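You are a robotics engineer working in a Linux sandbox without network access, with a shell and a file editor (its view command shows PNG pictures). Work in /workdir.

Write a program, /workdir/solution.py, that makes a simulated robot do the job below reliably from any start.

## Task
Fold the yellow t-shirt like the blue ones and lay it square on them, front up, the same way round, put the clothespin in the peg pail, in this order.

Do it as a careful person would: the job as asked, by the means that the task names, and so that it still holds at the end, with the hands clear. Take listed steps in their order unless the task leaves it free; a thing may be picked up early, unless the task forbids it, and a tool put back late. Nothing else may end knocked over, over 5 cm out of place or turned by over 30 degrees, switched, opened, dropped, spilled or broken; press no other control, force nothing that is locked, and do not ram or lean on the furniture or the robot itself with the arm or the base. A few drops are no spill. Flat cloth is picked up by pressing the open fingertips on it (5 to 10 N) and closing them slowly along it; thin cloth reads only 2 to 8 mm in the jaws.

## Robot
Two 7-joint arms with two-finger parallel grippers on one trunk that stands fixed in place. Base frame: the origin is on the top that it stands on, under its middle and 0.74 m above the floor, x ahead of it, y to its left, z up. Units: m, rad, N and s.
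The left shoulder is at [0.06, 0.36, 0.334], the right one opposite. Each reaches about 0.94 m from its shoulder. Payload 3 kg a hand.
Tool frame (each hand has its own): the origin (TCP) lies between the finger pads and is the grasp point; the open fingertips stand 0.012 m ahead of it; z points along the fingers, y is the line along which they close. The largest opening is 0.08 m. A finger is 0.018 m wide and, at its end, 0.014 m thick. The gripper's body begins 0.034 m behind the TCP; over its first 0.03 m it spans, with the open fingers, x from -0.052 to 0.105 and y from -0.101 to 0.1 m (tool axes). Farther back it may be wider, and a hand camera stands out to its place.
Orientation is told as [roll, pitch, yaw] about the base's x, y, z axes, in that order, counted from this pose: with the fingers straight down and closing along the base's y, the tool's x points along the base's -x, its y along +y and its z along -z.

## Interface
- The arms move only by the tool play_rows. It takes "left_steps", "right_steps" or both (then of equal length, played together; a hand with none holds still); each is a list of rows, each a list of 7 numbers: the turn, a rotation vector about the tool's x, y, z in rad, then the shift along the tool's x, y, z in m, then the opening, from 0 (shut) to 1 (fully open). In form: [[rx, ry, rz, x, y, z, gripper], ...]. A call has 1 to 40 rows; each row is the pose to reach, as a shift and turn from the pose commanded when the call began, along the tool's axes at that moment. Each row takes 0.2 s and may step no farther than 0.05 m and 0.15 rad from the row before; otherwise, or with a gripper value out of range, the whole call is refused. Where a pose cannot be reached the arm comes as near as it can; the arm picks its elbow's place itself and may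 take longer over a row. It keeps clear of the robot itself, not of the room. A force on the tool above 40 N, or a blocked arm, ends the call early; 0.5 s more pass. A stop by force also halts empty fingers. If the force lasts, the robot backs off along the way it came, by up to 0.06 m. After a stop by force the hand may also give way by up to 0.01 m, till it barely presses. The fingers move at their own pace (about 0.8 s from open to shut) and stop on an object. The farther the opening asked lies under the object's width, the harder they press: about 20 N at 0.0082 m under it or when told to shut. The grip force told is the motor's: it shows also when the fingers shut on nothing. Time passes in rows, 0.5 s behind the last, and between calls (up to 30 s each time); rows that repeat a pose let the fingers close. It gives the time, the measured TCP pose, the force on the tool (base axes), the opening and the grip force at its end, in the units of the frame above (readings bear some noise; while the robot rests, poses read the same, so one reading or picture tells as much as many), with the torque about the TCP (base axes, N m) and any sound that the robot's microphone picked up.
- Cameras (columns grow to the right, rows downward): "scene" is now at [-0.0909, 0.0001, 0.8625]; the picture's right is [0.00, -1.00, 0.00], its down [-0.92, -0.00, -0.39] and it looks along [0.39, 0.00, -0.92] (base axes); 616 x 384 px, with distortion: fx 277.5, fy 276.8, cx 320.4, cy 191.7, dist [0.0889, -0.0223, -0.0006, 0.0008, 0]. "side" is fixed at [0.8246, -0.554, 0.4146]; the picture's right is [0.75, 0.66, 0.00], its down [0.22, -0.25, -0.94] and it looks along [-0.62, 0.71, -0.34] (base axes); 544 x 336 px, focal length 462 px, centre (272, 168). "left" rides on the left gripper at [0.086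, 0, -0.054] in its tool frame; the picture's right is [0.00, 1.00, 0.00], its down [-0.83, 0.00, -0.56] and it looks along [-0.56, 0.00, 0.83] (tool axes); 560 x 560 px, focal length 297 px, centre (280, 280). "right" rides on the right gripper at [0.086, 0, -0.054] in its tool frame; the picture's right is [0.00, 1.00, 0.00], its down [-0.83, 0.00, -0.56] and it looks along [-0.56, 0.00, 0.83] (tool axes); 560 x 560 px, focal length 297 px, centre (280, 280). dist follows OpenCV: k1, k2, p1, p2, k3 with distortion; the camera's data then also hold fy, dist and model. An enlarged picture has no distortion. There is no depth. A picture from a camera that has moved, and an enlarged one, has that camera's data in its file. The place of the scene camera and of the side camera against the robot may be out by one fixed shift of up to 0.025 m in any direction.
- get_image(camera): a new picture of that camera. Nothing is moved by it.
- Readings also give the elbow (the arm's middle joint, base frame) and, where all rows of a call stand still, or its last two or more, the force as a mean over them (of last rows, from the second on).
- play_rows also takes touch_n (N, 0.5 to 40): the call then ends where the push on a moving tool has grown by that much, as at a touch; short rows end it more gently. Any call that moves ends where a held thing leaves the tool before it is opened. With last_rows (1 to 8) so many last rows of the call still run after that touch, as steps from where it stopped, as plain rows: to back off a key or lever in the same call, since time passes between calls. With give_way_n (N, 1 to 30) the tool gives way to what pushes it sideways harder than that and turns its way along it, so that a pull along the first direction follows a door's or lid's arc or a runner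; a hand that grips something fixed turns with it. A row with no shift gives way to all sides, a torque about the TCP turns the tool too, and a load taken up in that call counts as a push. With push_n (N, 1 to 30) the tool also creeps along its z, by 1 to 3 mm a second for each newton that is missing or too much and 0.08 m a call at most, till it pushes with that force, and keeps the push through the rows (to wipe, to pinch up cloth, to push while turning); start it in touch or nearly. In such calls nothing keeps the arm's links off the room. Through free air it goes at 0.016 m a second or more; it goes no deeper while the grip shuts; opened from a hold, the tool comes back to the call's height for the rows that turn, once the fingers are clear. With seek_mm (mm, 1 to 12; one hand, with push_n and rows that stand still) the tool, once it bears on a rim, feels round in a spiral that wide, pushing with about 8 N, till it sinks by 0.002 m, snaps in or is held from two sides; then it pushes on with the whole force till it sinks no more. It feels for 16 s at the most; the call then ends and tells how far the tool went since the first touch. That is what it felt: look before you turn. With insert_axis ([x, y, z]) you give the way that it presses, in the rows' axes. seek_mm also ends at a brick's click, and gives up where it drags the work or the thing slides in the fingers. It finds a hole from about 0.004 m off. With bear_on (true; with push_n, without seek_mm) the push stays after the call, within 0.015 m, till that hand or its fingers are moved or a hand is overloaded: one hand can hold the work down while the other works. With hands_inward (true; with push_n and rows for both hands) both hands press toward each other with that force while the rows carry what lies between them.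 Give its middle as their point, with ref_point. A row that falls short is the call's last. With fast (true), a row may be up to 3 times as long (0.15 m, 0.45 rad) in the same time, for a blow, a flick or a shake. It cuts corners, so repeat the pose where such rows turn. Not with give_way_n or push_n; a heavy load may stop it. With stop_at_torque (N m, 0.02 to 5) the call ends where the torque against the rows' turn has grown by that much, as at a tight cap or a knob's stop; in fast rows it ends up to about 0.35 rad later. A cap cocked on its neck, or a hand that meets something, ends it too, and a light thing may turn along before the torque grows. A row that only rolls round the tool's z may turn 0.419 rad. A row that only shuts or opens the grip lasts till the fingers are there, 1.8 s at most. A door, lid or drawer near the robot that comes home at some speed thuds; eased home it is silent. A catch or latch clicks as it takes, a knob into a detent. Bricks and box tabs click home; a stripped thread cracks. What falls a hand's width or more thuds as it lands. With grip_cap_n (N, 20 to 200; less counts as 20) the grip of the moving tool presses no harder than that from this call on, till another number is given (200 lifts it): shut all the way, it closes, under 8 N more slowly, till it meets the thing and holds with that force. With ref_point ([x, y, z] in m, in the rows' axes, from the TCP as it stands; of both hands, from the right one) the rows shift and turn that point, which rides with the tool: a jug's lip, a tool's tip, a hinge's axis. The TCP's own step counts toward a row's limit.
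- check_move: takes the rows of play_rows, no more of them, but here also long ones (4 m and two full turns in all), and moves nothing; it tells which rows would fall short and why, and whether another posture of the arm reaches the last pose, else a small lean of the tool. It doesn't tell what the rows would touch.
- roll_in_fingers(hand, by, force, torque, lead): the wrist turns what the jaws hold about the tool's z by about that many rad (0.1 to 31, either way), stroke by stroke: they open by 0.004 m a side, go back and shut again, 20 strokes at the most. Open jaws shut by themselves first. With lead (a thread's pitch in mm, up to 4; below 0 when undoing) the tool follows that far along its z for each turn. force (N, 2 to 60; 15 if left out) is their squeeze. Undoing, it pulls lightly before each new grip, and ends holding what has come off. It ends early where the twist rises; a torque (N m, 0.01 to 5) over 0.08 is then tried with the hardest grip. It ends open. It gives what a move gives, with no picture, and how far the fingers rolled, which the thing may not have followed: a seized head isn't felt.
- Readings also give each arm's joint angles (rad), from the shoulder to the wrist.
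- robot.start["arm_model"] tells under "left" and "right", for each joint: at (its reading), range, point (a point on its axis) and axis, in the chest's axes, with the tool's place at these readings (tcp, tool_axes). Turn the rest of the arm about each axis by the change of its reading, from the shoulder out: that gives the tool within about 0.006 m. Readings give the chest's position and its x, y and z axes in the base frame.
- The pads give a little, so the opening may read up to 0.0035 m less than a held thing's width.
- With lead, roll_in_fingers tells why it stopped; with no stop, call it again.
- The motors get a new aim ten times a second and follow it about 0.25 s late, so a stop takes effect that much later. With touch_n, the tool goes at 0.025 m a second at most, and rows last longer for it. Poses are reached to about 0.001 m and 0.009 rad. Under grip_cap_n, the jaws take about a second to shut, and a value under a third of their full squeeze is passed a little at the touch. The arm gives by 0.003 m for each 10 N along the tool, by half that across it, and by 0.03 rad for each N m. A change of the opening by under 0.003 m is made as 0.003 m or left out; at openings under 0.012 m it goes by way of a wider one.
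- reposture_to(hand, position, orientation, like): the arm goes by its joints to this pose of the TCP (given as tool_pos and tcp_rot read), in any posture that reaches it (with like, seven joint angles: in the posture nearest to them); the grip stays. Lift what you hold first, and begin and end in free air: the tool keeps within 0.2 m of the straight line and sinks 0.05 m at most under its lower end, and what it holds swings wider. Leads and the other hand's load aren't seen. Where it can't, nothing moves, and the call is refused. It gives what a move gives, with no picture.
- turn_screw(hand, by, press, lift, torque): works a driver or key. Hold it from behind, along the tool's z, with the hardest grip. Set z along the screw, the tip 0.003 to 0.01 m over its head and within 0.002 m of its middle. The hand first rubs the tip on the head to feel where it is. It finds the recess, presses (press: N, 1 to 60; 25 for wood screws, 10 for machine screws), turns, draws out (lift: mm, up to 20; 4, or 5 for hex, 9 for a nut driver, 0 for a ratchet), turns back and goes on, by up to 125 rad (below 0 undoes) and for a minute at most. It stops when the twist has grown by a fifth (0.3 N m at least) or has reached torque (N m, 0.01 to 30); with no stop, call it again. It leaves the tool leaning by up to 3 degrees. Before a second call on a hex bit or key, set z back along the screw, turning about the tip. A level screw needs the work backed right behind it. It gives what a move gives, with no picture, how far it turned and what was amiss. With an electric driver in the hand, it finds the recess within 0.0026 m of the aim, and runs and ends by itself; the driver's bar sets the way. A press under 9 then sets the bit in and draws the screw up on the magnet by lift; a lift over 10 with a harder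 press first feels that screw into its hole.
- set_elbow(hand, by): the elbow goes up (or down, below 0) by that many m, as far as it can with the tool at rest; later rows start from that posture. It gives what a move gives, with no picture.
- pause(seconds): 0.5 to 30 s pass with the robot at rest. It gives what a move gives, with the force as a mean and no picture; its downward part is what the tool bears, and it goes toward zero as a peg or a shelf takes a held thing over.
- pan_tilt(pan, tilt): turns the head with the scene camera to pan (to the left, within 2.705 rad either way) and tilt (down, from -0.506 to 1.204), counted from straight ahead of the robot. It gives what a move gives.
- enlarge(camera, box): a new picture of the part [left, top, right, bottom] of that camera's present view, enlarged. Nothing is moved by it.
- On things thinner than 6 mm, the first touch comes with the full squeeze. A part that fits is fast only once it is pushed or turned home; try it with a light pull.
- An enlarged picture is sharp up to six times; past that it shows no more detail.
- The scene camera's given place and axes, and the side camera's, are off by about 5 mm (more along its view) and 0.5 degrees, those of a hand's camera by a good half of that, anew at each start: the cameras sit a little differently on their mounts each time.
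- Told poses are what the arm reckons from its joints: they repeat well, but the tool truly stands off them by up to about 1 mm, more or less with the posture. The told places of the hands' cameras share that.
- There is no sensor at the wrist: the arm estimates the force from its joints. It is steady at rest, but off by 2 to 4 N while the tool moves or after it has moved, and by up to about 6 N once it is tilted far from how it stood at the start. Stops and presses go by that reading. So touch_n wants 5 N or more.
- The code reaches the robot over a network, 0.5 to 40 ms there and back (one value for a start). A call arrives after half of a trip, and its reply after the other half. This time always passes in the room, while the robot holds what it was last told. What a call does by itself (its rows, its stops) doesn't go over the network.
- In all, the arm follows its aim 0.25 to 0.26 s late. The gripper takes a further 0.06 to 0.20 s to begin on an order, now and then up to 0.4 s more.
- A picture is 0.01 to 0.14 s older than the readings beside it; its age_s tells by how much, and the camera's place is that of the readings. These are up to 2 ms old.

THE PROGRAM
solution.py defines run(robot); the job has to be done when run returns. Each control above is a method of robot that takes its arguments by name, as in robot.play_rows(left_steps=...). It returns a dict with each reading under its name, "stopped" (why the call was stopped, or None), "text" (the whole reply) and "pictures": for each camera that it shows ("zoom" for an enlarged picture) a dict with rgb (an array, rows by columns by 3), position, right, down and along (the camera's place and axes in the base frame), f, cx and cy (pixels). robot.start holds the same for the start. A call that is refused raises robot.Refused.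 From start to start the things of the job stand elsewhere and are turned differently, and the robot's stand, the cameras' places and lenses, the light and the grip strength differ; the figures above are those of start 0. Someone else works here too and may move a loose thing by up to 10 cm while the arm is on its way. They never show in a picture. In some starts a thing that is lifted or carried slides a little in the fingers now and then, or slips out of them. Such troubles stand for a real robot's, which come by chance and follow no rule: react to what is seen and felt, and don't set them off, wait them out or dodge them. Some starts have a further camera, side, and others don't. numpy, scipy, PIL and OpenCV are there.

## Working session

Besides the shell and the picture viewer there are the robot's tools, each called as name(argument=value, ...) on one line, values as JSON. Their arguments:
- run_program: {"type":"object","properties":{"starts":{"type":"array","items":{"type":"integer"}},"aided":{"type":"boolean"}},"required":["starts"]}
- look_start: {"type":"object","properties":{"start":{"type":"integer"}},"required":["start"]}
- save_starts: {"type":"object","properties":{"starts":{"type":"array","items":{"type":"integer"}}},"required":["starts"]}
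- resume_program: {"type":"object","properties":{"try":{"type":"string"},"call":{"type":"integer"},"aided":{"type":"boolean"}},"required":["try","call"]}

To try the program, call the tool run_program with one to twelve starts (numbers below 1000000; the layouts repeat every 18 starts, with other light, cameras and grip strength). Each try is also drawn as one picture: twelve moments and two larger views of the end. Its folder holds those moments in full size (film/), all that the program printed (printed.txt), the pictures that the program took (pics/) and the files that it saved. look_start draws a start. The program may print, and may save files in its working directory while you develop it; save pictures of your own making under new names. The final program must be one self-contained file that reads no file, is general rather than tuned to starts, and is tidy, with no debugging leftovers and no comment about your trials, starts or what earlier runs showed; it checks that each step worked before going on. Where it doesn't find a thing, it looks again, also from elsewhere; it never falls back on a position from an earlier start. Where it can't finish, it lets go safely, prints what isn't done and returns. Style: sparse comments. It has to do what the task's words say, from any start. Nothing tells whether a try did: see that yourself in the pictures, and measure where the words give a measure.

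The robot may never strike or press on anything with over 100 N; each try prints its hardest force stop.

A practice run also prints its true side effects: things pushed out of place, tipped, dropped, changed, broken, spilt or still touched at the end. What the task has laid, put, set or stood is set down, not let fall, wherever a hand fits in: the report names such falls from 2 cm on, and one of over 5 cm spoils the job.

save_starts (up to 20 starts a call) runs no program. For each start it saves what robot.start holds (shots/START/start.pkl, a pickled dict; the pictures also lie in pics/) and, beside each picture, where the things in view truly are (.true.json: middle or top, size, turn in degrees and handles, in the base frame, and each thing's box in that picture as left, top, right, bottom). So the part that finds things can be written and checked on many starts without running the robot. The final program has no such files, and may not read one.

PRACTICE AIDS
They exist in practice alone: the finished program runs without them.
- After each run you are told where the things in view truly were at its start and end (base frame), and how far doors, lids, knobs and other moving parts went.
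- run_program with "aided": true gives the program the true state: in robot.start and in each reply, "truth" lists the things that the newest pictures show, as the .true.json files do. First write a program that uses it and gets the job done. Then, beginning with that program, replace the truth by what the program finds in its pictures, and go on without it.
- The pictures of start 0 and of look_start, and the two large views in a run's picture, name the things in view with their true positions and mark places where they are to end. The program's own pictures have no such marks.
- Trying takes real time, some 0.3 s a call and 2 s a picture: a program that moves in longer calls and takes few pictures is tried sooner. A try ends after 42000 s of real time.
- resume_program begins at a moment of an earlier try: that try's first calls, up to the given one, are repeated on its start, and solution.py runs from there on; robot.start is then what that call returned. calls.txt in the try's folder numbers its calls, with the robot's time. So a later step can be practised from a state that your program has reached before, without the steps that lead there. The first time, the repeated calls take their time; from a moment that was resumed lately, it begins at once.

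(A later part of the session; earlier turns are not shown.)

View /workdir/pics/sheet.png

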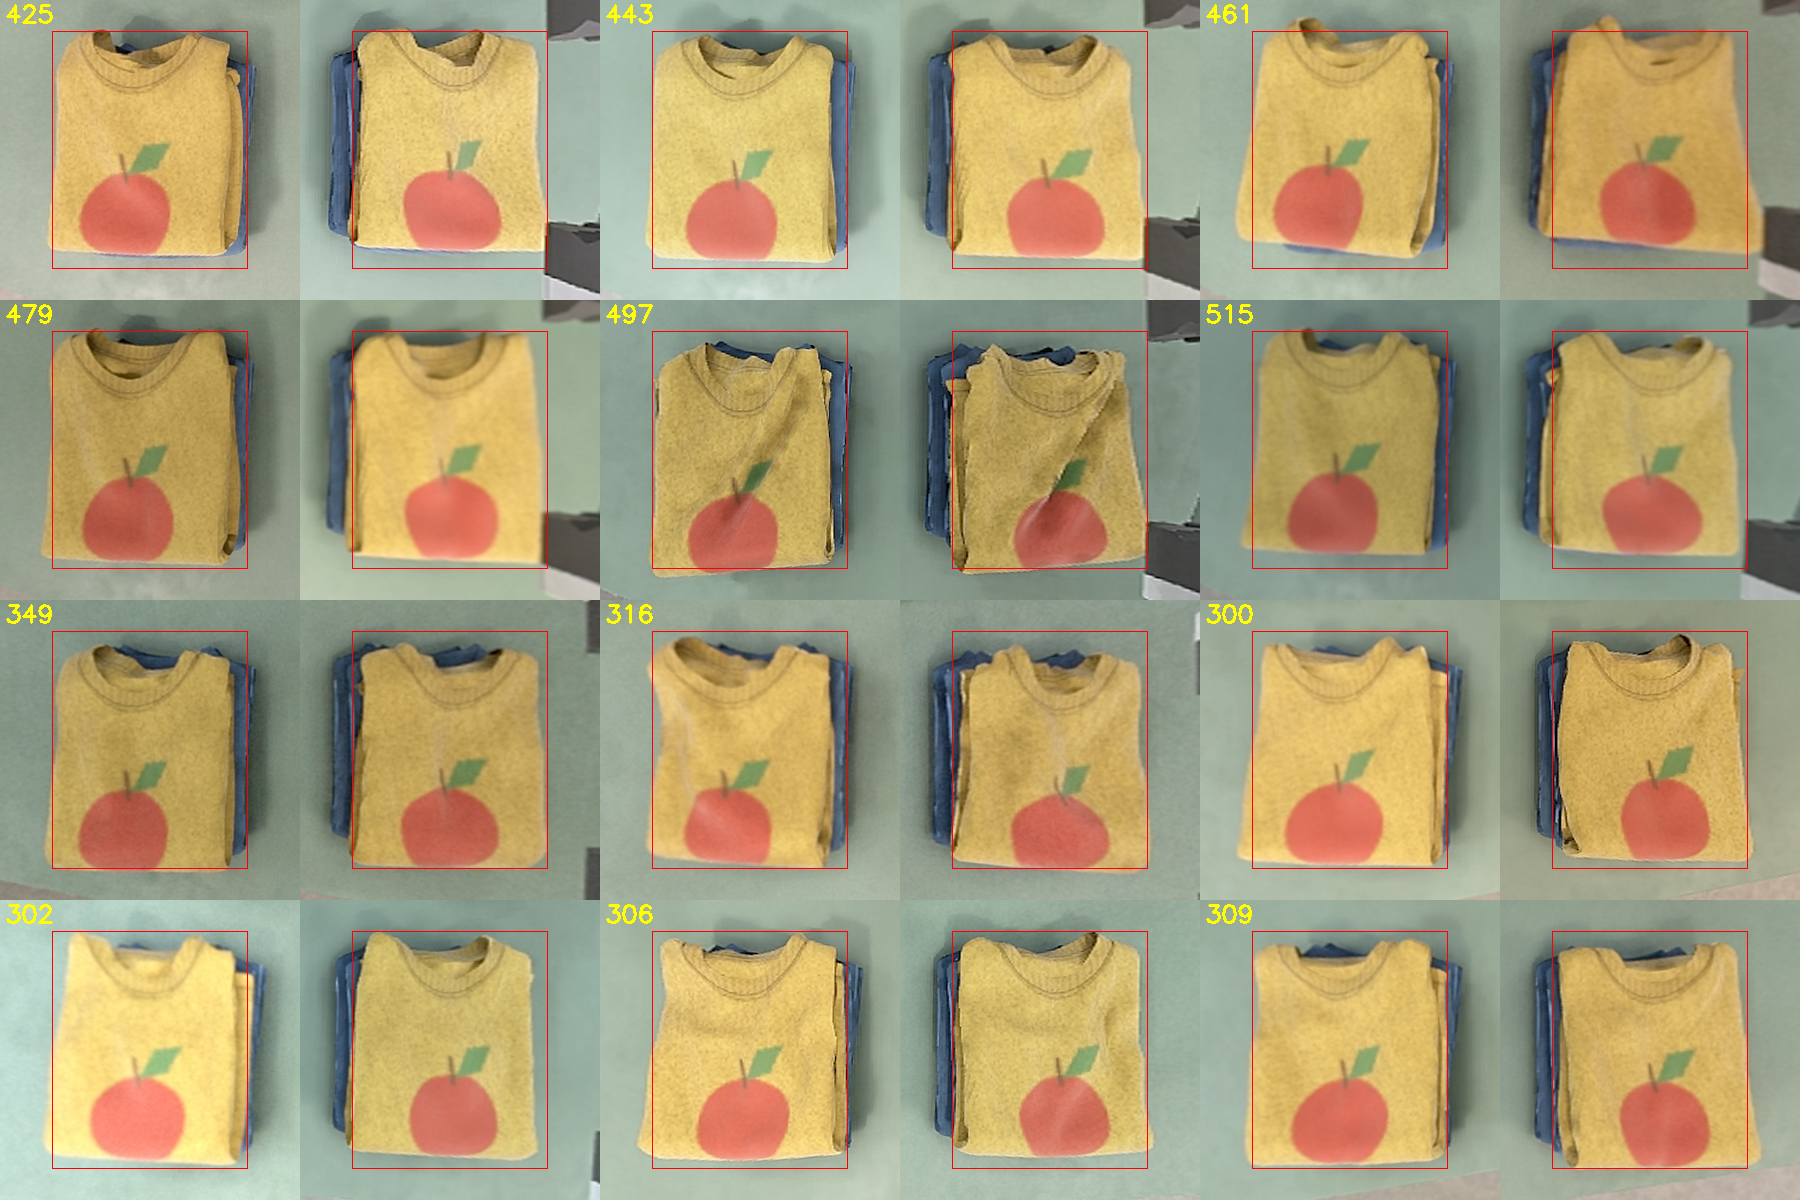

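```bash
cd /workdir/dev; cmp ../solution.py final_064.py && echo same; for s in 479 515; do sed -n '98,140p' ../runs/064_start$s/calls.txt | awk '{printf "%s:%s:%s ",$1,$2,substr($4,1,4)}'; echo; done; python - <<'E'
import glob,cv2,numpy as np
rows=[]
for s in (479,515):
    P=[p for p in sorted(glob.glob(f'../runs/064_start{s}/pics/*left.png'))][-6:]
    T=[cv2.resize(cv2.imread(p),(280,280),interpolation=cv2.INTER_AREA) for p in P]
    for t,p in zip(T,P): cv2.putText(t,f'{s} '+p[-12:-9],(5,20),0,0.6,(0,255,255),2)
    rows.append(np.hstack(T))
cv2.imwrite('../pics/pin.png',np.vstack(rows))
E
```

```text
same
98:186.2:repo 99:190.9:repo 100:192.3:repo 101:193.3:chec 102:198.8:play 103:198.8:get_ 104:199.3:chec 105:200.4:play 106:201.8:play 107:202.9:play 108:205.7:play 109:207.3:play 110:208.0:play 111:209.6:repo 112:211.6:repo 113:218.7:play 114:218.7:get_ 115:218.7:get_ 116:218.8:get_ 117:225.3:repo 118:230.9:repo 119:232.9:repo 120:234.2:chec 121:239.7:play 122:239.7:get_ 123:240.1:chec 124:241.3:play 125:242.6:play 126:243.9:play 127:247.0:play 128:248.4:repo 129:249.2:chec 130:254.3:play 131:254.3:get_ 132:254.7:chec 133:256.1:play 134:259.9:play 135:260.8:play 136:262.2:play 137:262.2:get_ 138:264.1:play 
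98:181.7:repo 99:183.0:chec 100:188.5:play 101:188.5:get_ 102:188.9:chec 103:190.0:play 104:191.4:play 105:193.4:play 106:194.7:play 107:196.1:repo 108:197.5:repo 109:204.4:play 110:204.4:get_ 111:204.5:get_ 112:204.5:get_ 113:211.2:repo 114:216.1:repo 115:217.3:repo 116:218.7:chec 117:222.6:play 118:222.7:get_ 119:223.1:chec 120:224.2:play 121:225.6:play 122:226.7:play 123:229.4:play 124:230.1:repo 125:230.8:chec 126:233.7:play 127:233.8:get_ 128:234.2:chec 129:234.9:play 130:237.8:play 131:238.7:play 132:239.9:play 133:239.9:get_ 134:241.8:play 
```

View /workdir/pics/pin.png

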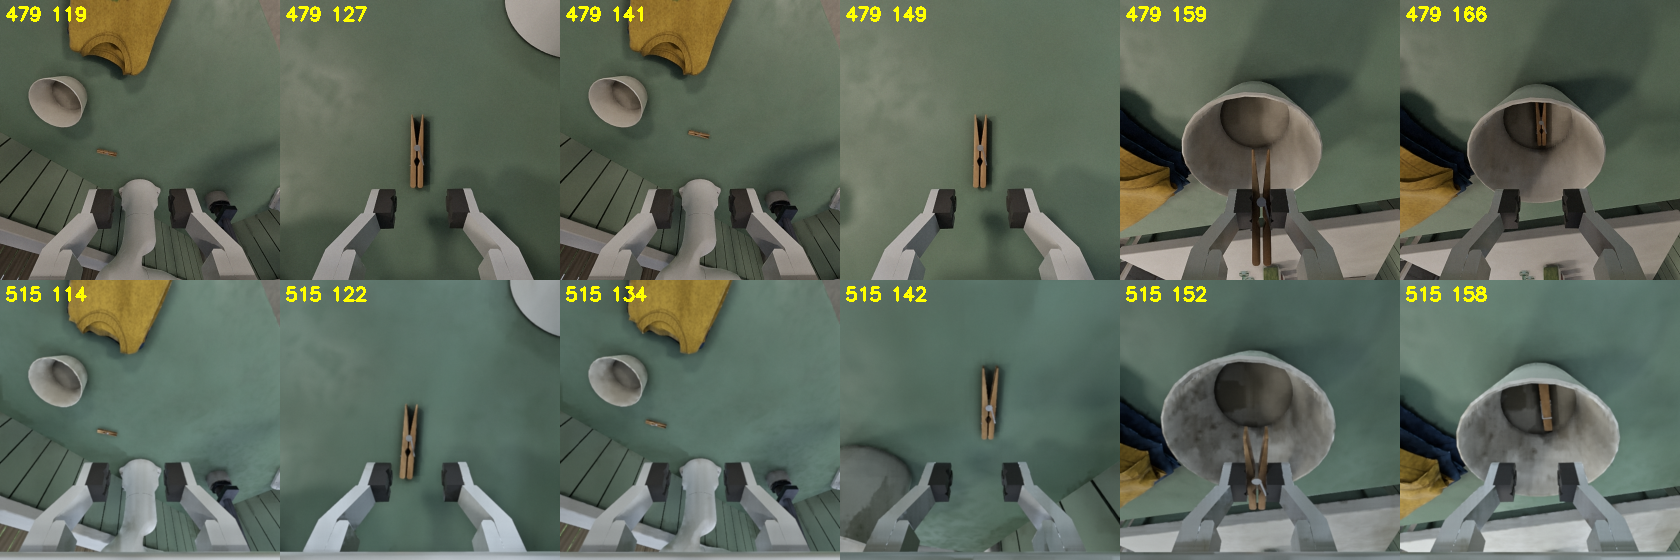

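run_program(starts=[325,326,328,329,330,332,333,337,339,340,341,352])

```text
start 325: the program ran to its end; ended at 224 s after 120 calls; force stops 1, the hardest at 40 N; side effects: none; picture: runs/065_start325/film.png
truly, at the start (base frame, m): small yellow t-shirt middle [0.376, -0.198, 0.002], its own corners (two of the hem, then the upper outer ends) [[0.607, -0.365, 0.002], [0.608, -0.032, 0.002], [0.262, 0.055, 0.003], [0.26, -0.45, 0.003]], the middle of its top edge [0.173, -0.197, 0.002], 100% lying open; clothespin middle [0.085, 0.127, 0.005], turned -64.0 degrees; peg pail middle [0.218, 0.263, 0.043], turned -6.0 degrees; small folded blue t-shirt middle [0.485, 0.231, 0.031], turned 102.0 degrees; small folded blue t-shirt middle [0.475, 0.219, 0.01], turned 99.0 degrees
truly, at the end (base frame, m): small yellow t-shirt middle [0.489, 0.232, 0.054], its own corners (two of the hem, then the upper outer ends) [[0.402, 0.19, 0.048], [0.397, 0.226, 0.045], [0.472, 0.156, 0.057], [0.464, 0.278, 0.05]], the middle of its top edge [0.392, 0.215, 0.043], 24% lying open; clothespin middle [0.218, 0.266, 0.009], turned -55.0 degrees; peg pail middle [0.218, 0.263, 0.043], turned -6.0 degrees; small folded blue t-shirt middle [0.485, 0.231, 0.031], turned 101.0 degrees; small folded blue t-shirt middle [0.475, 0.219, 0.01], turned 99.0 degrees
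done: the shirt lies square on the pile
done: the clothespin is in the pail

start 326: the program ran to its end; ended at 214 s after 115 calls; force stops 0; side effects: none; picture: runs/065_start326/film.png
truly, at the start (base frame, m): small yellow t-shirt middle [0.318, 0.097, 0.002], its own corners (two of the hem, then the upper outer ends) [[0.352, -0.187, 0.002], [0.597, 0.038, 0.002], [0.427, 0.351, 0.003], [0.055, 0.011, 0.003]], the middle of its top edge [0.181, 0.246, 0.002], 100% lying open; clothespin middle [0.26, 0.461, 0.005], turned 21.0 degrees; peg pail middle [0.48, 0.533, 0.043], turned 44.0 degrees; small folded blue t-shirt middle [0.659, 0.339, 0.031], turned 59.0 degrees; small folded blue t-shirt middle [0.643, 0.337, 0.01], turned 56.0 degrees
truly, at the end (base frame, m): small yellow t-shirt middle [0.666, 0.332, 0.055], its own corners (two of the hem, then the upper outer ends) [[0.581, 0.359, 0.05], [0.604, 0.398, 0.054], [0.632, 0.297, 0.056], [0.671, 0.401, 0.055]], the middle of its top edge [0.574, 0.398, 0.043], 26% lying open; clothespin middle [0.483, 0.532, 0.009], turned 29.0 degrees; peg pail middle [0.48, 0.533, 0.043], turned 44.0 degrees; small folded blue t-shirt middle [0.659, 0.339, 0.031], turned 59.0 degrees; small folded blue t-shirt middle [0.643, 0.337, 0.01], turned 56.0 degrees
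done: the shirt lies square on the pile
done: the clothespin is in the pail

start 328: the program ran to its end; ended at 229 s after 118 calls; force stops 0; side effects: none; picture: runs/065_start328/film.png
truly, at the start (base frame, m): small yellow t-shirt middle [0.395, -0.056, 0.002], its own corners (two of the hem, then the upper outer ends) [[0.628, -0.221, 0.002], [0.625, 0.112, 0.002], [0.279, 0.195, 0.003], [0.282, -0.309, 0.003]], the middle of its top edge [0.192, -0.057, 0.002], 100% lying open; clothespin middle [0.031, 0.178, 0.005], turned -93.0 degrees; peg pail middle [0.252, 0.304, 0.043], turned 170.0 degrees; small folded blue t-shirt middle [0.493, 0.416, 0.031], turned 99.0 degrees; small folded blue t-shirt middle [0.482, 0.405, 0.01], turned 96.0 degrees
truly, at the end (base frame, m): small yellow t-shirt middle [0.497, 0.419, 0.054], its own corners (two of the hem, then the upper outer ends) [[0.412, 0.384, 0.052], [0.408, 0.42, 0.051], [0.473, 0.349, 0.055], [0.459, 0.459, 0.05]], the middle of its top edge [0.394, 0.395, 0.043], 26% lying open; clothespin middle [0.254, 0.303, 0.009], turned -28.0 degrees; peg pail middle [0.252, 0.304, 0.043], turned 170.0 degrees; small folded blue t-shirt middle [0.493, 0.416, 0.031], turned 99.0 degrees; small folded blue t-shirt middle [0.482, 0.405, 0.01], turned 96.0 degrees
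done: the shirt lies square on the pile
done: the clothespin is in the pail

start 329: the program ran to its end; ended at 219 s after 120 calls; force stops 0; side effects: none; picture: runs/065_start329/film.png
truly, at the start (base frame, m): small yellow t-shirt middle [0.36, -0.145, 0.002], its own corners (two of the hem, then the upper outer ends) [[0.613, -0.277, 0.002], [0.566, 0.053, 0.002], [0.211, 0.089, 0.003], [0.282, -0.411, 0.003]], the middle of its top edge [0.159, -0.173, 0.002], 100% lying open; clothespin middle [0.077, 0.225, 0.005], turned 90.0 degrees; peg pail middle [0.209, 0.248, 0.043], turned -83.0 degrees; small folded blue t-shirt middle [0.496, 0.315, 0.031], turned 76.0 degrees; small folded blue t-shirt middle [0.487, 0.315, 0.01], turned 74.0 degrees
truly, at the end (base frame, m): small yellow t-shirt middle [0.506, 0.311, 0.055], its own corners (two of the hem, then the upper outer ends) [[0.414, 0.319, 0.052], [0.421, 0.349, 0.051], [0.463, 0.26, 0.055], [0.509, 0.317, 0.046]], the middle of its top edge [0.423, 0.339, 0.048], 24% lying open; clothespin middle [0.209, 0.246, 0.009], turned 120.0 degrees; peg pail middle [0.209, 0.248, 0.043], turned -83.0 degrees; small folded blue t-shirt middle [0.496, 0.315, 0.031], turned 76.0 degrees; small folded blue t-shirt middle [0.487, 0.315, 0.01], turned 74.0 degrees
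done: the shirt lies square on the pile
done: the clothespin is in the pail

start 330: the program ran to its end; ended at 259 s after 141 calls; force stops 0; side effects: none; picture: runs/065_start330/film.png
truly, at the start (base frame, m): small yellow t-shirt middle [0.39, -0.174, 0.002], its own corners (two of the hem, then the upper outer ends) [[0.599, -0.368, 0.002], [0.64, -0.038, 0.002], [0.307, 0.09, 0.003], [0.245, -0.41, 0.003]], the middle of its top edge [0.189, -0.149, 0.002], 100% lying open; clothespin middle [0.171, 0.106, 0.005], turned -157.0 degrees; peg pail middle [0.197, 0.24, 0.043], turned 158.0 degrees; small folded blue t-shirt middle [0.445, 0.286, 0.031], turned 90.0 degrees; small folded blue t-shirt middle [0.435, 0.282, 0.01], turned 88.0 degrees
truly, at the end (base frame, m): small yellow t-shirt middle [0.457, 0.285, 0.055], its own corners (two of the hem, then the upper outer ends) [[0.359, 0.261, 0.057], [0.36, 0.302, 0.044], [0.43, 0.211, 0.054], [0.46, 0.337, 0.05]], the middle of its top edge [0.357, 0.28, 0.055], 25% lying open; clothespin middle [0.177, 0.228, 0.009], turned -61.0 degrees; peg pail middle [0.197, 0.24, 0.043], turned 158.0 degrees; small folded blue t-shirt middle [0.445, 0.286, 0.031], turned 90.0 degrees; small folded blue t-shirt middle [0.435, 0.282, 0.01], turned 88.0 degrees
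done: the shirt lies square on the pile
put away: a move was stopped: stopped in row 9 (right hand): the held thing left the tool; the commanded pose is now the measured one
done: the clothespin is in the pail

start 332: the program ran to its end; ended at 223 s after 125 calls; force stops 0; side effects: none; picture: runs/065_start332/film.png
truly, at the start (base frame, m): small yellow t-shirt middle [0.385, -0.174, 0.002], its own corners (two of the hem, then the upper outer ends) [[0.623, -0.331, 0.002], [0.609, 0.002, 0.002], [0.26, 0.073, 0.003], [0.281, -0.431, 0.003]], the middle of its top edge [0.182, -0.183, 0.002], 100% lying open; clothespin middle [0.126, 0.07, 0.005], turned -74.0 degrees; peg pail middle [0.231, 0.306, 0.043], turned -82.0 degrees; small folded blue t-shirt middle [0.48, 0.317, 0.031], turned 62.0 degrees; small folded blue t-shirt middle [0.471, 0.313, 0.01], turned 59.0 degrees
truly, at the end (base frame, m): small yellow t-shirt middle [0.493, 0.309, 0.054], its own corners (two of the hem, then the upper outer ends) [[0.403, 0.342, 0.051], [0.425, 0.371, 0.046], [0.435, 0.269, 0.055], [0.51, 0.346, 0.05]], the middle of its top edge [0.39, 0.346, 0.045], 26% lying open; clothespin middle [0.23, 0.305, 0.009], turned -32.0 degrees; peg pail middle [0.232, 0.306, 0.043], turned -82.0 degrees; small folded blue t-shirt middle [0.48, 0.317, 0.031], turned 62.0 degrees; small folded blue t-shirt middle [0.471, 0.313, 0.01], turned 59.0 degrees
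done: the shirt lies square on the pile
done: the clothespin is in the pail

start 333: the program ran to its end; ended at 210 s after 120 calls; force stops 1, the hardest at 40 N; side effects: none; picture: runs/065_start333/film.png
truly, at the start (base frame, m): small yellow t-shirt middle [0.354, -0.138, 0.002], its own corners (two of the hem, then the upper outer ends) [[0.59, -0.299, 0.002], [0.581, 0.034, 0.002], [0.233, 0.111, 0.003], [0.246, -0.393, 0.003]], the middle of its top edge [0.151, -0.144, 0.002], 100% lying open; clothespin middle [0.152, 0.052, 0.005], turned 74.0 degrees; peg pail middle [0.195, 0.238, 0.043], turned -44.0 degrees; small folded blue t-shirt middle [0.502, 0.29, 0.031], turned 100.0 degrees; small folded blue t-shirt middle [0.491, 0.278, 0.01], turned 98.0 degrees
truly, at the end (base frame, m): small yellow t-shirt middle [0.51, 0.294, 0.054], its own corners (two of the hem, then the upper outer ends) [[0.418, 0.252, 0.052], [0.414, 0.296, 0.046], [0.491, 0.227, 0.057], [0.483, 0.344, 0.05]], the middle of its top edge [0.406, 0.269, 0.047], 25% lying open; clothespin middle [0.199, 0.229, 0.009], turned 117.0 degrees; peg pail middle [0.195, 0.238, 0.043], turned -44.0 degrees; small folded blue t-shirt middle [0.502, 0.29, 0.031], turned 100.0 degrees; small folded blue t-shirt middle [0.491, 0.278, 0.01], turned 98.0 degrees
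done: the shirt lies square on the pile
done: the clothespin is in the pail

start 337: the program ran to its end; ended at 232 s after 124 calls; force stops 0; side effects: none; picture: runs/065_start337/film.png
truly, at the start (base frame, m): small yellow t-shirt middle [0.312, 0.089, 0.002], its own corners (two of the hem, then the upper outer ends) [[0.358, -0.192, 0.002], [0.594, 0.043, 0.002], [0.41, 0.349, 0.003], [0.053, -0.008, 0.003]], the middle of its top edge [0.169, 0.233, 0.002], 100% lying open; clothespin middle [0.273, 0.488, 0.005], turned 107.0 degrees; peg pail middle [0.449, 0.504, 0.043], turned 93.0 degrees; small folded blue t-shirt middle [0.674, 0.318, 0.031], turned 29.0 degrees; small folded blue t-shirt middle [0.667, 0.324, 0.01], turned 26.0 degrees
truly, at the end (base frame, m): small yellow t-shirt middle [0.68, 0.313, 0.055], its own corners (two of the hem, then the upper outer ends) [[0.63, 0.389, 0.051], [0.657, 0.406, 0.053], [0.68, 0.317, 0.047], [0.723, 0.372, 0.055]], the middle of its top edge [0.632, 0.399, 0.045], 24% lying open; clothespin middle [0.446, 0.501, 0.009], turned 29.0 degrees; peg pail middle [0.449, 0.504, 0.043], turned 93.0 degrees; small folded blue t-shirt middle [0.676, 0.319, 0.031], turned 30.0 degrees; small folded blue t-shirt middle [0.669, 0.325, 0.01], turned 27.0 degrees
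done: the shirt lies square on the pile
done: the clothespin is in the pail

start 339: the program ran to its end; ended at 199 s after 114 calls; force stops 0; side effects: none; picture: runs/065_start339/film.png
truly, at the start (base frame, m): small yellow t-shirt middle [0.326, 0.093, 0.002], its own corners (two of the hem, then the upper outer ends) [[0.36, -0.19, 0.002], [0.605, 0.035, 0.002], [0.435, 0.348, 0.003], [0.063, 0.007, 0.003]], the middle of its top edge [0.189, 0.243, 0.002], 100% lying open; clothespin middle [0.335, 0.507, 0.005], turned 33.0 degrees; peg pail middle [0.478, 0.486, 0.043], turned 132.0 degrees; small folded blue t-shirt middle [0.67, 0.3, 0.031], turned 40.0 degrees; small folded blue t-shirt middle [0.664, 0.308, 0.01], turned 38.0 degrees
truly, at the end (base frame, m): small yellow t-shirt middle [0.682, 0.296, 0.054], its own corners (two of the hem, then the upper outer ends) [[0.601, 0.352, 0.048], [0.64, 0.38, 0.051], [0.616, 0.282, 0.051], [0.71, 0.367, 0.056]], the middle of its top edge [0.623, 0.381, 0.043], 25% lying open; clothespin middle [0.478, 0.472, 0.01], turned 31.0 degrees; peg pail middle [0.478, 0.486, 0.043], turned 132.0 degrees; small folded blue t-shirt middle [0.677, 0.302, 0.031], turned 41.0 degrees; small folded blue t-shirt middle [0.669, 0.309, 0.01], turned 38.0 degrees
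done: the shirt lies square on the pile
done: the clothespin is in the pail

start 340: the program ran to its end; ended at 213 s after 114 calls; force stops 0; side effects: none; picture: runs/065_start340/film.png
truly, at the start (base frame, m): small yellow t-shirt middle [0.318, 0.074, 0.002], its own corners (two of the hem, then the upper outer ends) [[0.374, -0.206, 0.002], [0.601, 0.037, 0.002], [0.406, 0.336, 0.003], [0.062, -0.033, 0.003]], the middle of its top edge [0.17, 0.212, 0.002], 100% lying open; clothespin middle [0.202, 0.533, 0.005], turned -102.0 degrees; peg pail middle [0.479, 0.499, 0.043], turned 33.0 degrees; small folded blue t-shirt middle [0.707, 0.327, 0.031], turned 53.0 degrees; small folded blue t-shirt middle [0.692, 0.328, 0.01], turned 51.0 degrees
truly, at the end (base frame, m): small yellow t-shirt middle [0.714, 0.321, 0.054], its own corners (two of the hem, then the upper outer ends) [[0.629, 0.357, 0.053], [0.658, 0.381, 0.056], [0.684, 0.293, 0.051], [0.724, 0.398, 0.055]], the middle of its top edge [0.637, 0.386, 0.043], 25% lying open; clothespin middle [0.477, 0.504, 0.009], turned -153.0 degrees; peg pail middle [0.479, 0.499, 0.043], turned 33.0 degrees; small folded blue t-shirt middle [0.707, 0.327, 0.031], turned 53.0 degrees; small folded blue t-shirt middle [0.692, 0.328, 0.01], turned 51.0 degrees
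done: the shirt lies square on the pile
done: the clothespin is in the pail

start 341: the program ran to its end; ended at 270 s after 181 calls; force stops 0; side effects: none; picture: runs/065_start341/film.png
truly, at the start (base frame, m): small yellow t-shirt middle [0.356, -0.142, 0.002], its own corners (two of the hem, then the upper outer ends) [[0.591, -0.303, 0.002], [0.583, 0.03, 0.002], [0.235, 0.107, 0.003], [0.247, -0.397, 0.002]], the middle of its top edge [0.153, -0.147, 0.002], 100% lying open; clothespin middle [0.01, 0.203, 0.005], turned -32.0 degrees; peg pail middle [0.247, 0.377, 0.043], turned 103.0 degrees; small folded blue t-shirt middle [0.491, 0.221, 0.031], turned 100.0 degrees; small folded blue t-shirt middle [0.48, 0.209, 0.01], turned 97.0 degrees
truly, at the end (base frame, m): small yellow t-shirt middle [0.498, 0.222, 0.055], its own corners (two of the hem, then the upper outer ends) [[0.408, 0.191, 0.044], [0.4, 0.226, 0.043], [0.485, 0.148, 0.056], [0.479, 0.261, 0.05]], the middle of its top edge [0.398, 0.194, 0.05], 25% lying open; clothespin middle [0.252, 0.376, 0.009], turned -29.0 degrees; peg pail middle [0.247, 0.377, 0.043], turned 103.0 degrees; small folded blue t-shirt middle [0.491, 0.221, 0.031], turned 100.0 degrees; small folded blue t-shirt middle [0.48, 0.209, 0.01], turned 97.0 degrees
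done: the shirt lies square on the pile
put away: a move was stopped: stopped in row 10 (right hand): the held thing left the tool; the commanded pose is now the measured one
done: the clothespin is in the pail

start 352: the program ran to its end; ended at 232 s after 129 calls; force stops 0; side effects: none; picture: runs/065_start352/film.png
truly, at the start (base frame, m): small yellow t-shirt middle [0.339, 0.105, 0.002], its own corners (two of the hem, then the upper outer ends) [[0.385, -0.177, 0.002], [0.621, 0.058, 0.002], [0.437, 0.364, 0.003], [0.08, 0.008, 0.003]], the middle of its top edge [0.196, 0.248, 0.002], 100% lying open; clothespin middle [0.298, 0.483, 0.005], turned -27.0 degrees; peg pail middle [0.406, 0.596, 0.043], turned 78.0 degrees; small folded blue t-shirt middle [0.605, 0.413, 0.031], turned 30.0 degrees; small folded blue t-shirt middle [0.598, 0.42, 0.01], turned 28.0 degrees
truly, at the end (base frame, m): small yellow t-shirt middle [0.606, 0.395, 0.057], its own corners (two of the hem, then the upper outer ends) [[0.549, 0.468, 0.044], [0.573, 0.477, 0.049], [0.616, 0.386, 0.05], [0.641, 0.456, 0.056]], the middle of its top edge [0.575, 0.484, 0.045], 22% lying open; clothespin middle [0.399, 0.604, 0.009], turned 35.0 degrees; peg pail middle [0.406, 0.596, 0.043], turned 78.0 degrees; small folded blue t-shirt middle [0.605, 0.413, 0.031], turned 30.0 degrees; small folded blue t-shirt middle [0.598, 0.42, 0.01], turned 28.0 degrees
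done: the shirt lies square on the pile
done: the clothespin is in the pail
```

```bash
cd /workdir/dev; python endcheck.py 065 2>&1 | tail -12; python verify.py 065 325 326 328 329 330 332 333 337 339 340 341 352 2>&1 | tail -12
```

```text
065_start325 off 0.006 out 0.010 own 0.009 gap 0.012 fill 1.00 xor 0.0031 turn +0.4
065_start326 off 0.006 out 0.011 own 0.007 gap 0.008 fill 1.00 xor 0.0045 turn +0.4
065_start328 off 0.010 out 0.007 own 0.005 gap 0.012 fill 0.99 xor 0.0034 turn +1.1
065_start329 off 0.007 out 0.005 own 0.007 gap 0.014 fill 0.98 xor 0.0035 turn -1.5
065_start330 off 0.007 out 0.008 own 0.006 gap 0.013 fill 0.98 xor 0.0031 turn +1.8
065_start332 off 0.006 out 0.008 own 0.010 gap 0.011 fill 0.98 xor 0.0040 turn +0.2
065_start333 off 0.016 out 0.009 own 0.006 gap 0.018 fill 0.99 xor 0.0027 turn -2.2
065_start337 off 0.009 out 0.003 own 0.004 gap 0.013 fill 0.98 xor 0.0038 turn -1.2
065_start339 off 0.009 out 0.006 own 0.006 gap 0.008 fill 0.99 xor 0.0035 turn +1.3
065_start340 off 0.005 out 0.007 own 0.006 gap 0.012 fill 0.96 xor 0.0037 turn +0.8
065_start341 off 0.008 out 0.010 own 0.009 gap 0.013 fill 0.99 xor 0.0037 turn +1.5
065_start352 off 0.018 out 0.008 own 0.007 gap 0.023 fill 0.98 xor 0.0034 turn -3.3
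325 size diff -0.024 -0.014 edges collar -0.011 fold -0.013 sides -0.010 -0.004 turn -0.7 out 0.003
326 size diff -0.010 -0.005 edges collar -0.003 fold -0.007 sides -0.005 +0.001 turn +0.1 out 0.007
328 size diff -0.016 -0.010 edges collar -0.006 fold -0.010 sides +0.001 -0.010 turn +0.9 out 0.005
329 size diff -0.025 -0.008 edges collar -0.017 fold -0.008 sides -0.006 -0.001 turn -2.0 out 0.005
330 size diff -0.020 -0.008 edges collar -0.014 fold -0.007 sides -0.006 -0.002 turn +1.5 out 0.002
332 size diff -0.015 -0.002 edges collar -0.015 fold -0.000 sides -0.005 +0.003 turn -0.2 out 0.004
333 size diff -0.010 -0.010 edges collar -0.006 fold -0.004 sides +0.001 -0.011 turn -2.2 out 0.003
337 size diff -0.024 -0.009 edges collar -0.016 fold -0.008 sides -0.001 -0.008 turn -0.5 out 0.000
339 size diff -0.015 -0.007 edges collar -0.012 fold -0.003 sides +0.002 -0.009 turn +1.6 out 0.006
340 size diff -0.012 -0.005 edges collar -0.007 fold -0.005 sides -0.004 -0.001 turn +0.9 out 0.003
341 size diff -0.020 -0.005 edges collar -0.014 fold -0.006 sides -0.002 -0.003 turn +0.8 out 0.001
352 size diff -0.025 -0.019 edges collar -0.029 fold +0.004 sides -0.018 -0.001 turn -3.2 out 0.011
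```

View /workdir/pics/sheet.png

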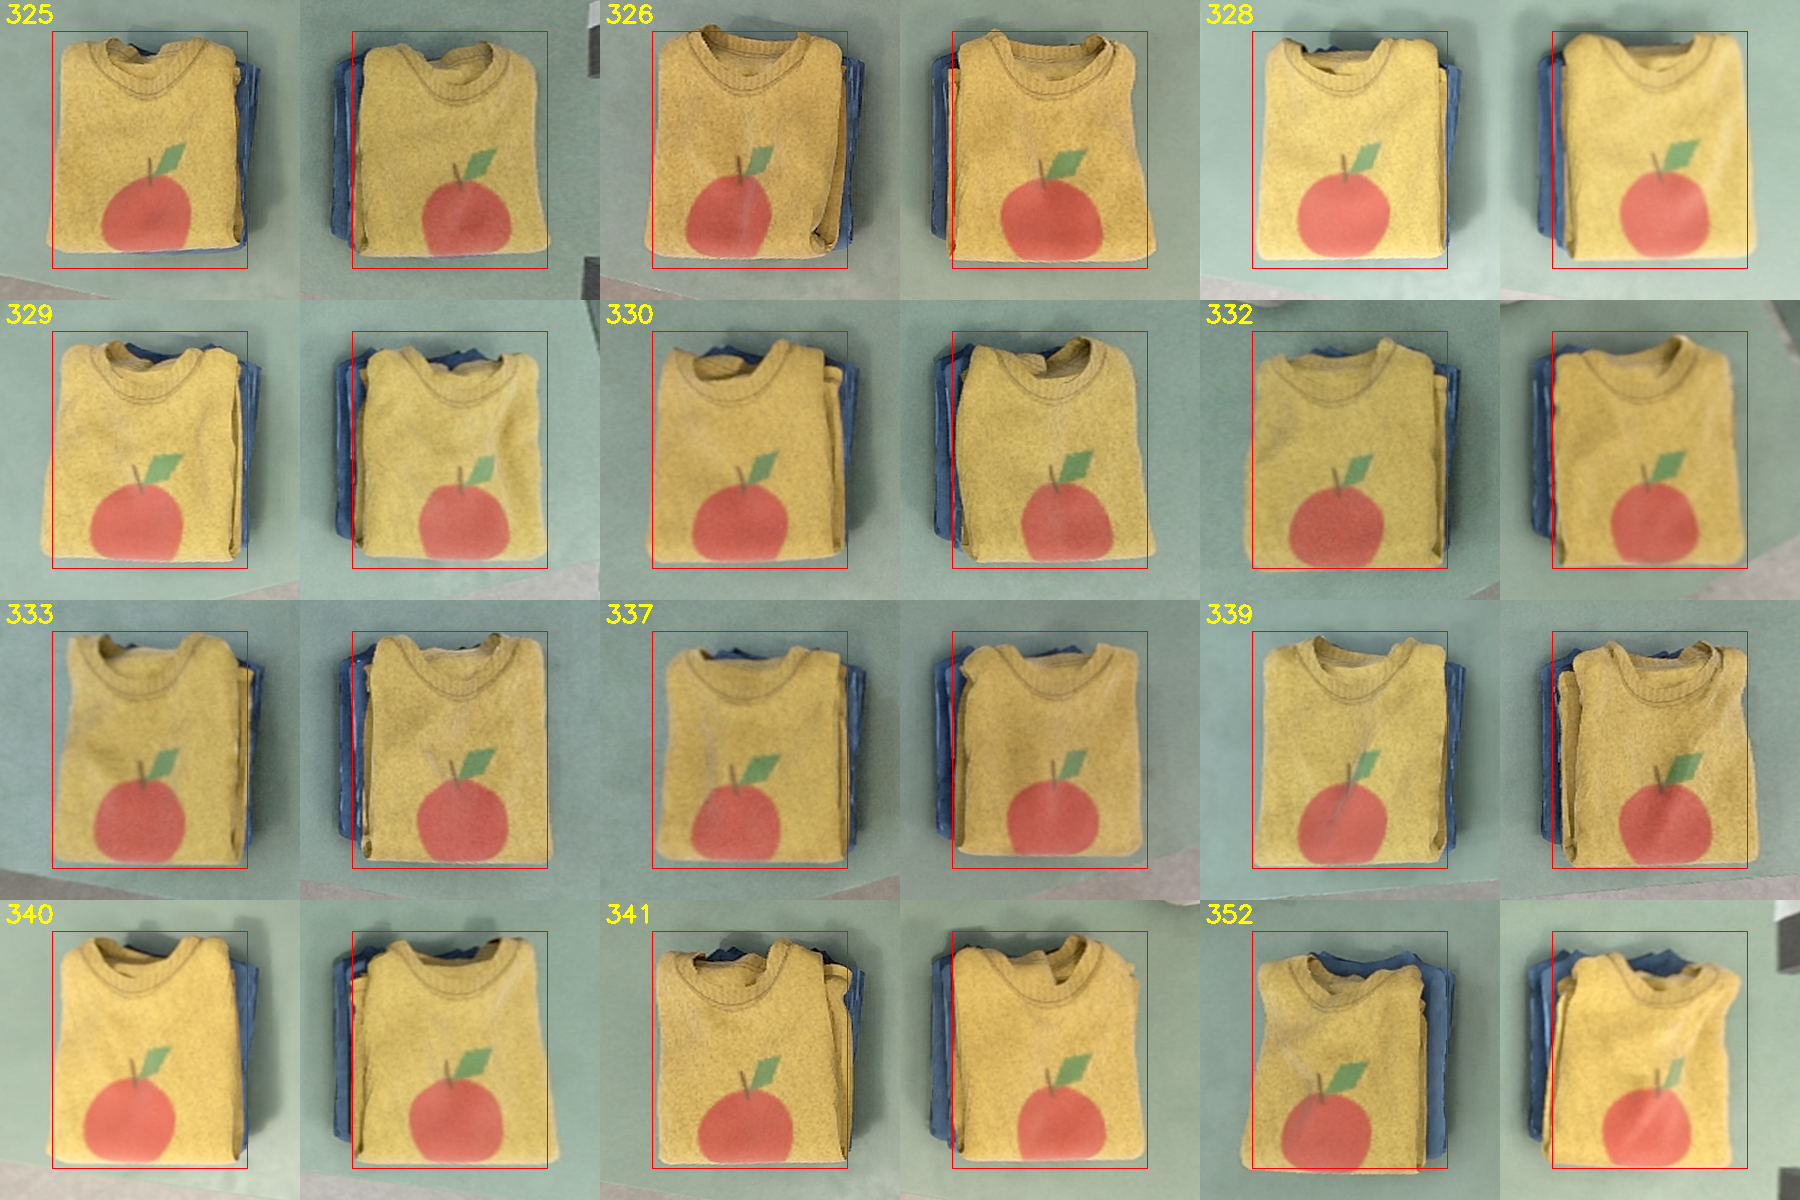

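```bash
cd /workdir; cmp solution.py runs/065_start352/solution.py && cmp solution.py runs/064_start425/solution.py && echo "identical to the tested file"; grep -n "^import\|^from" solution.py; grep -nE "\bopen\(|truth|imwrite|pickle|json|\b(note|snap|show|trace|keep)\(|start [0-9]|layout|TODO" solution.py; grep -n "#" solution.py | cut -c1-150; python - <<'E'
import ast,re
s=open('solution.py').read(); t=ast.parse(s)
names=[n.name for n in ast.walk(t) if isinstance(n,(ast.FunctionDef,ast.ClassDef))]
print('unused:',[n for n in names if len(re.findall(r'\b'+n+r'\b',s))<2 and n not in('run','__init__')])
E
```

```text
identical to the tested file
2:import itertools
3:from contextlib import suppress
5:import cv2
6:import numpy as np
7:from scipy import ndimage
8:from scipy.spatial.transform import Rotation
18:ONE_LAYER, TWO_LAYERS, PIN_WIDTH = 0.0012, 0.0029, 0.005  # the least that the jaws read on them
19:HALF = 0.091  # from the shirt's middle to each side fold
23:# Each cell's distance from the feet of the arms and of the camera mast.
61:# Seeing
89:        # The table's own colour takes the colour cast out.
242:    # The collar's seams make its end the less even one.
308:# Choosing where to fold
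377:# Moving. A pose is [x, y, z, roll, pitch, yaw, opening]; a pitch above 0 leans the wrist away from the hand's camera.
511:                # Cloth under the fingertips can snag for an instant.
581:            # The press builds up in the first half of the rows; it can't once the grip shuts.
604:        # A hand that stands more upright may bring its arm against the other one.
608:# What stands where
610:# Points on the nearly shut fingers, and on the gripper's body, camera and wrist, in tool axes.
718:# The shirt
720:STANCES = (0.07, 0.28), (0.074, 0.31), (0.078, 0.34), (0.082, 0.37)  # half the hands' distance, and their lean apart
722:COLLAR_LANDS = 0.05  # this far inside the hem; the opening fingers draw it out flush
723:PLEAT = 0.064  # of the folded shirt's end, gathered between the fingers
724:LAY_AHEAD = 0.004, 0.005, 0.03  # along, across and turn: what the shirt gives back as it settles
774:        # Thick cloth strays more when seen at a slant; a second look that finds the same outline settles it.
815:        # Front and back aren't joined at the hem, so both have to be in the pinch.
900:        # A shirt that comes down askew hangs longer from one hand than from the other.
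944:            # A hand next to the pile leans less, which keeps its camera above it, and the other one more.
951:        # A wider stance spares the right arm some reach at a far pile.
996:            return  # set down there when a move was cut short
1026:# The clothespin
1028:# A grip is the jaws' turn against the pin, their pitch, and their place along and beside the pin.
1031:# A release is the hand's yaw, pitch and roll, and its shift toward the open table.
1087:        self.blocked = {hand: [] for hand in HANDS}  # grasps on the way to which the arm was stopped
1088:        self.beyond = {hand: np.zeros(GRID.shape[:2], bool) for hand in HANDS}  # where the pail was out of reach
1089:        self.empty = np.zeros(GRID.shape[:2], bool)  # where a closer look found no pin
1100:            # In few pictures a finger can pass for the pail, so at first it is sought only about where it stood.
1188:        # The pail narrows downward; the fingers keep farther from its wall than the pin has to.
1281:        # From afar the pin may seem a little deeper in a corner than it is; the closer look tells.
unused: []
```

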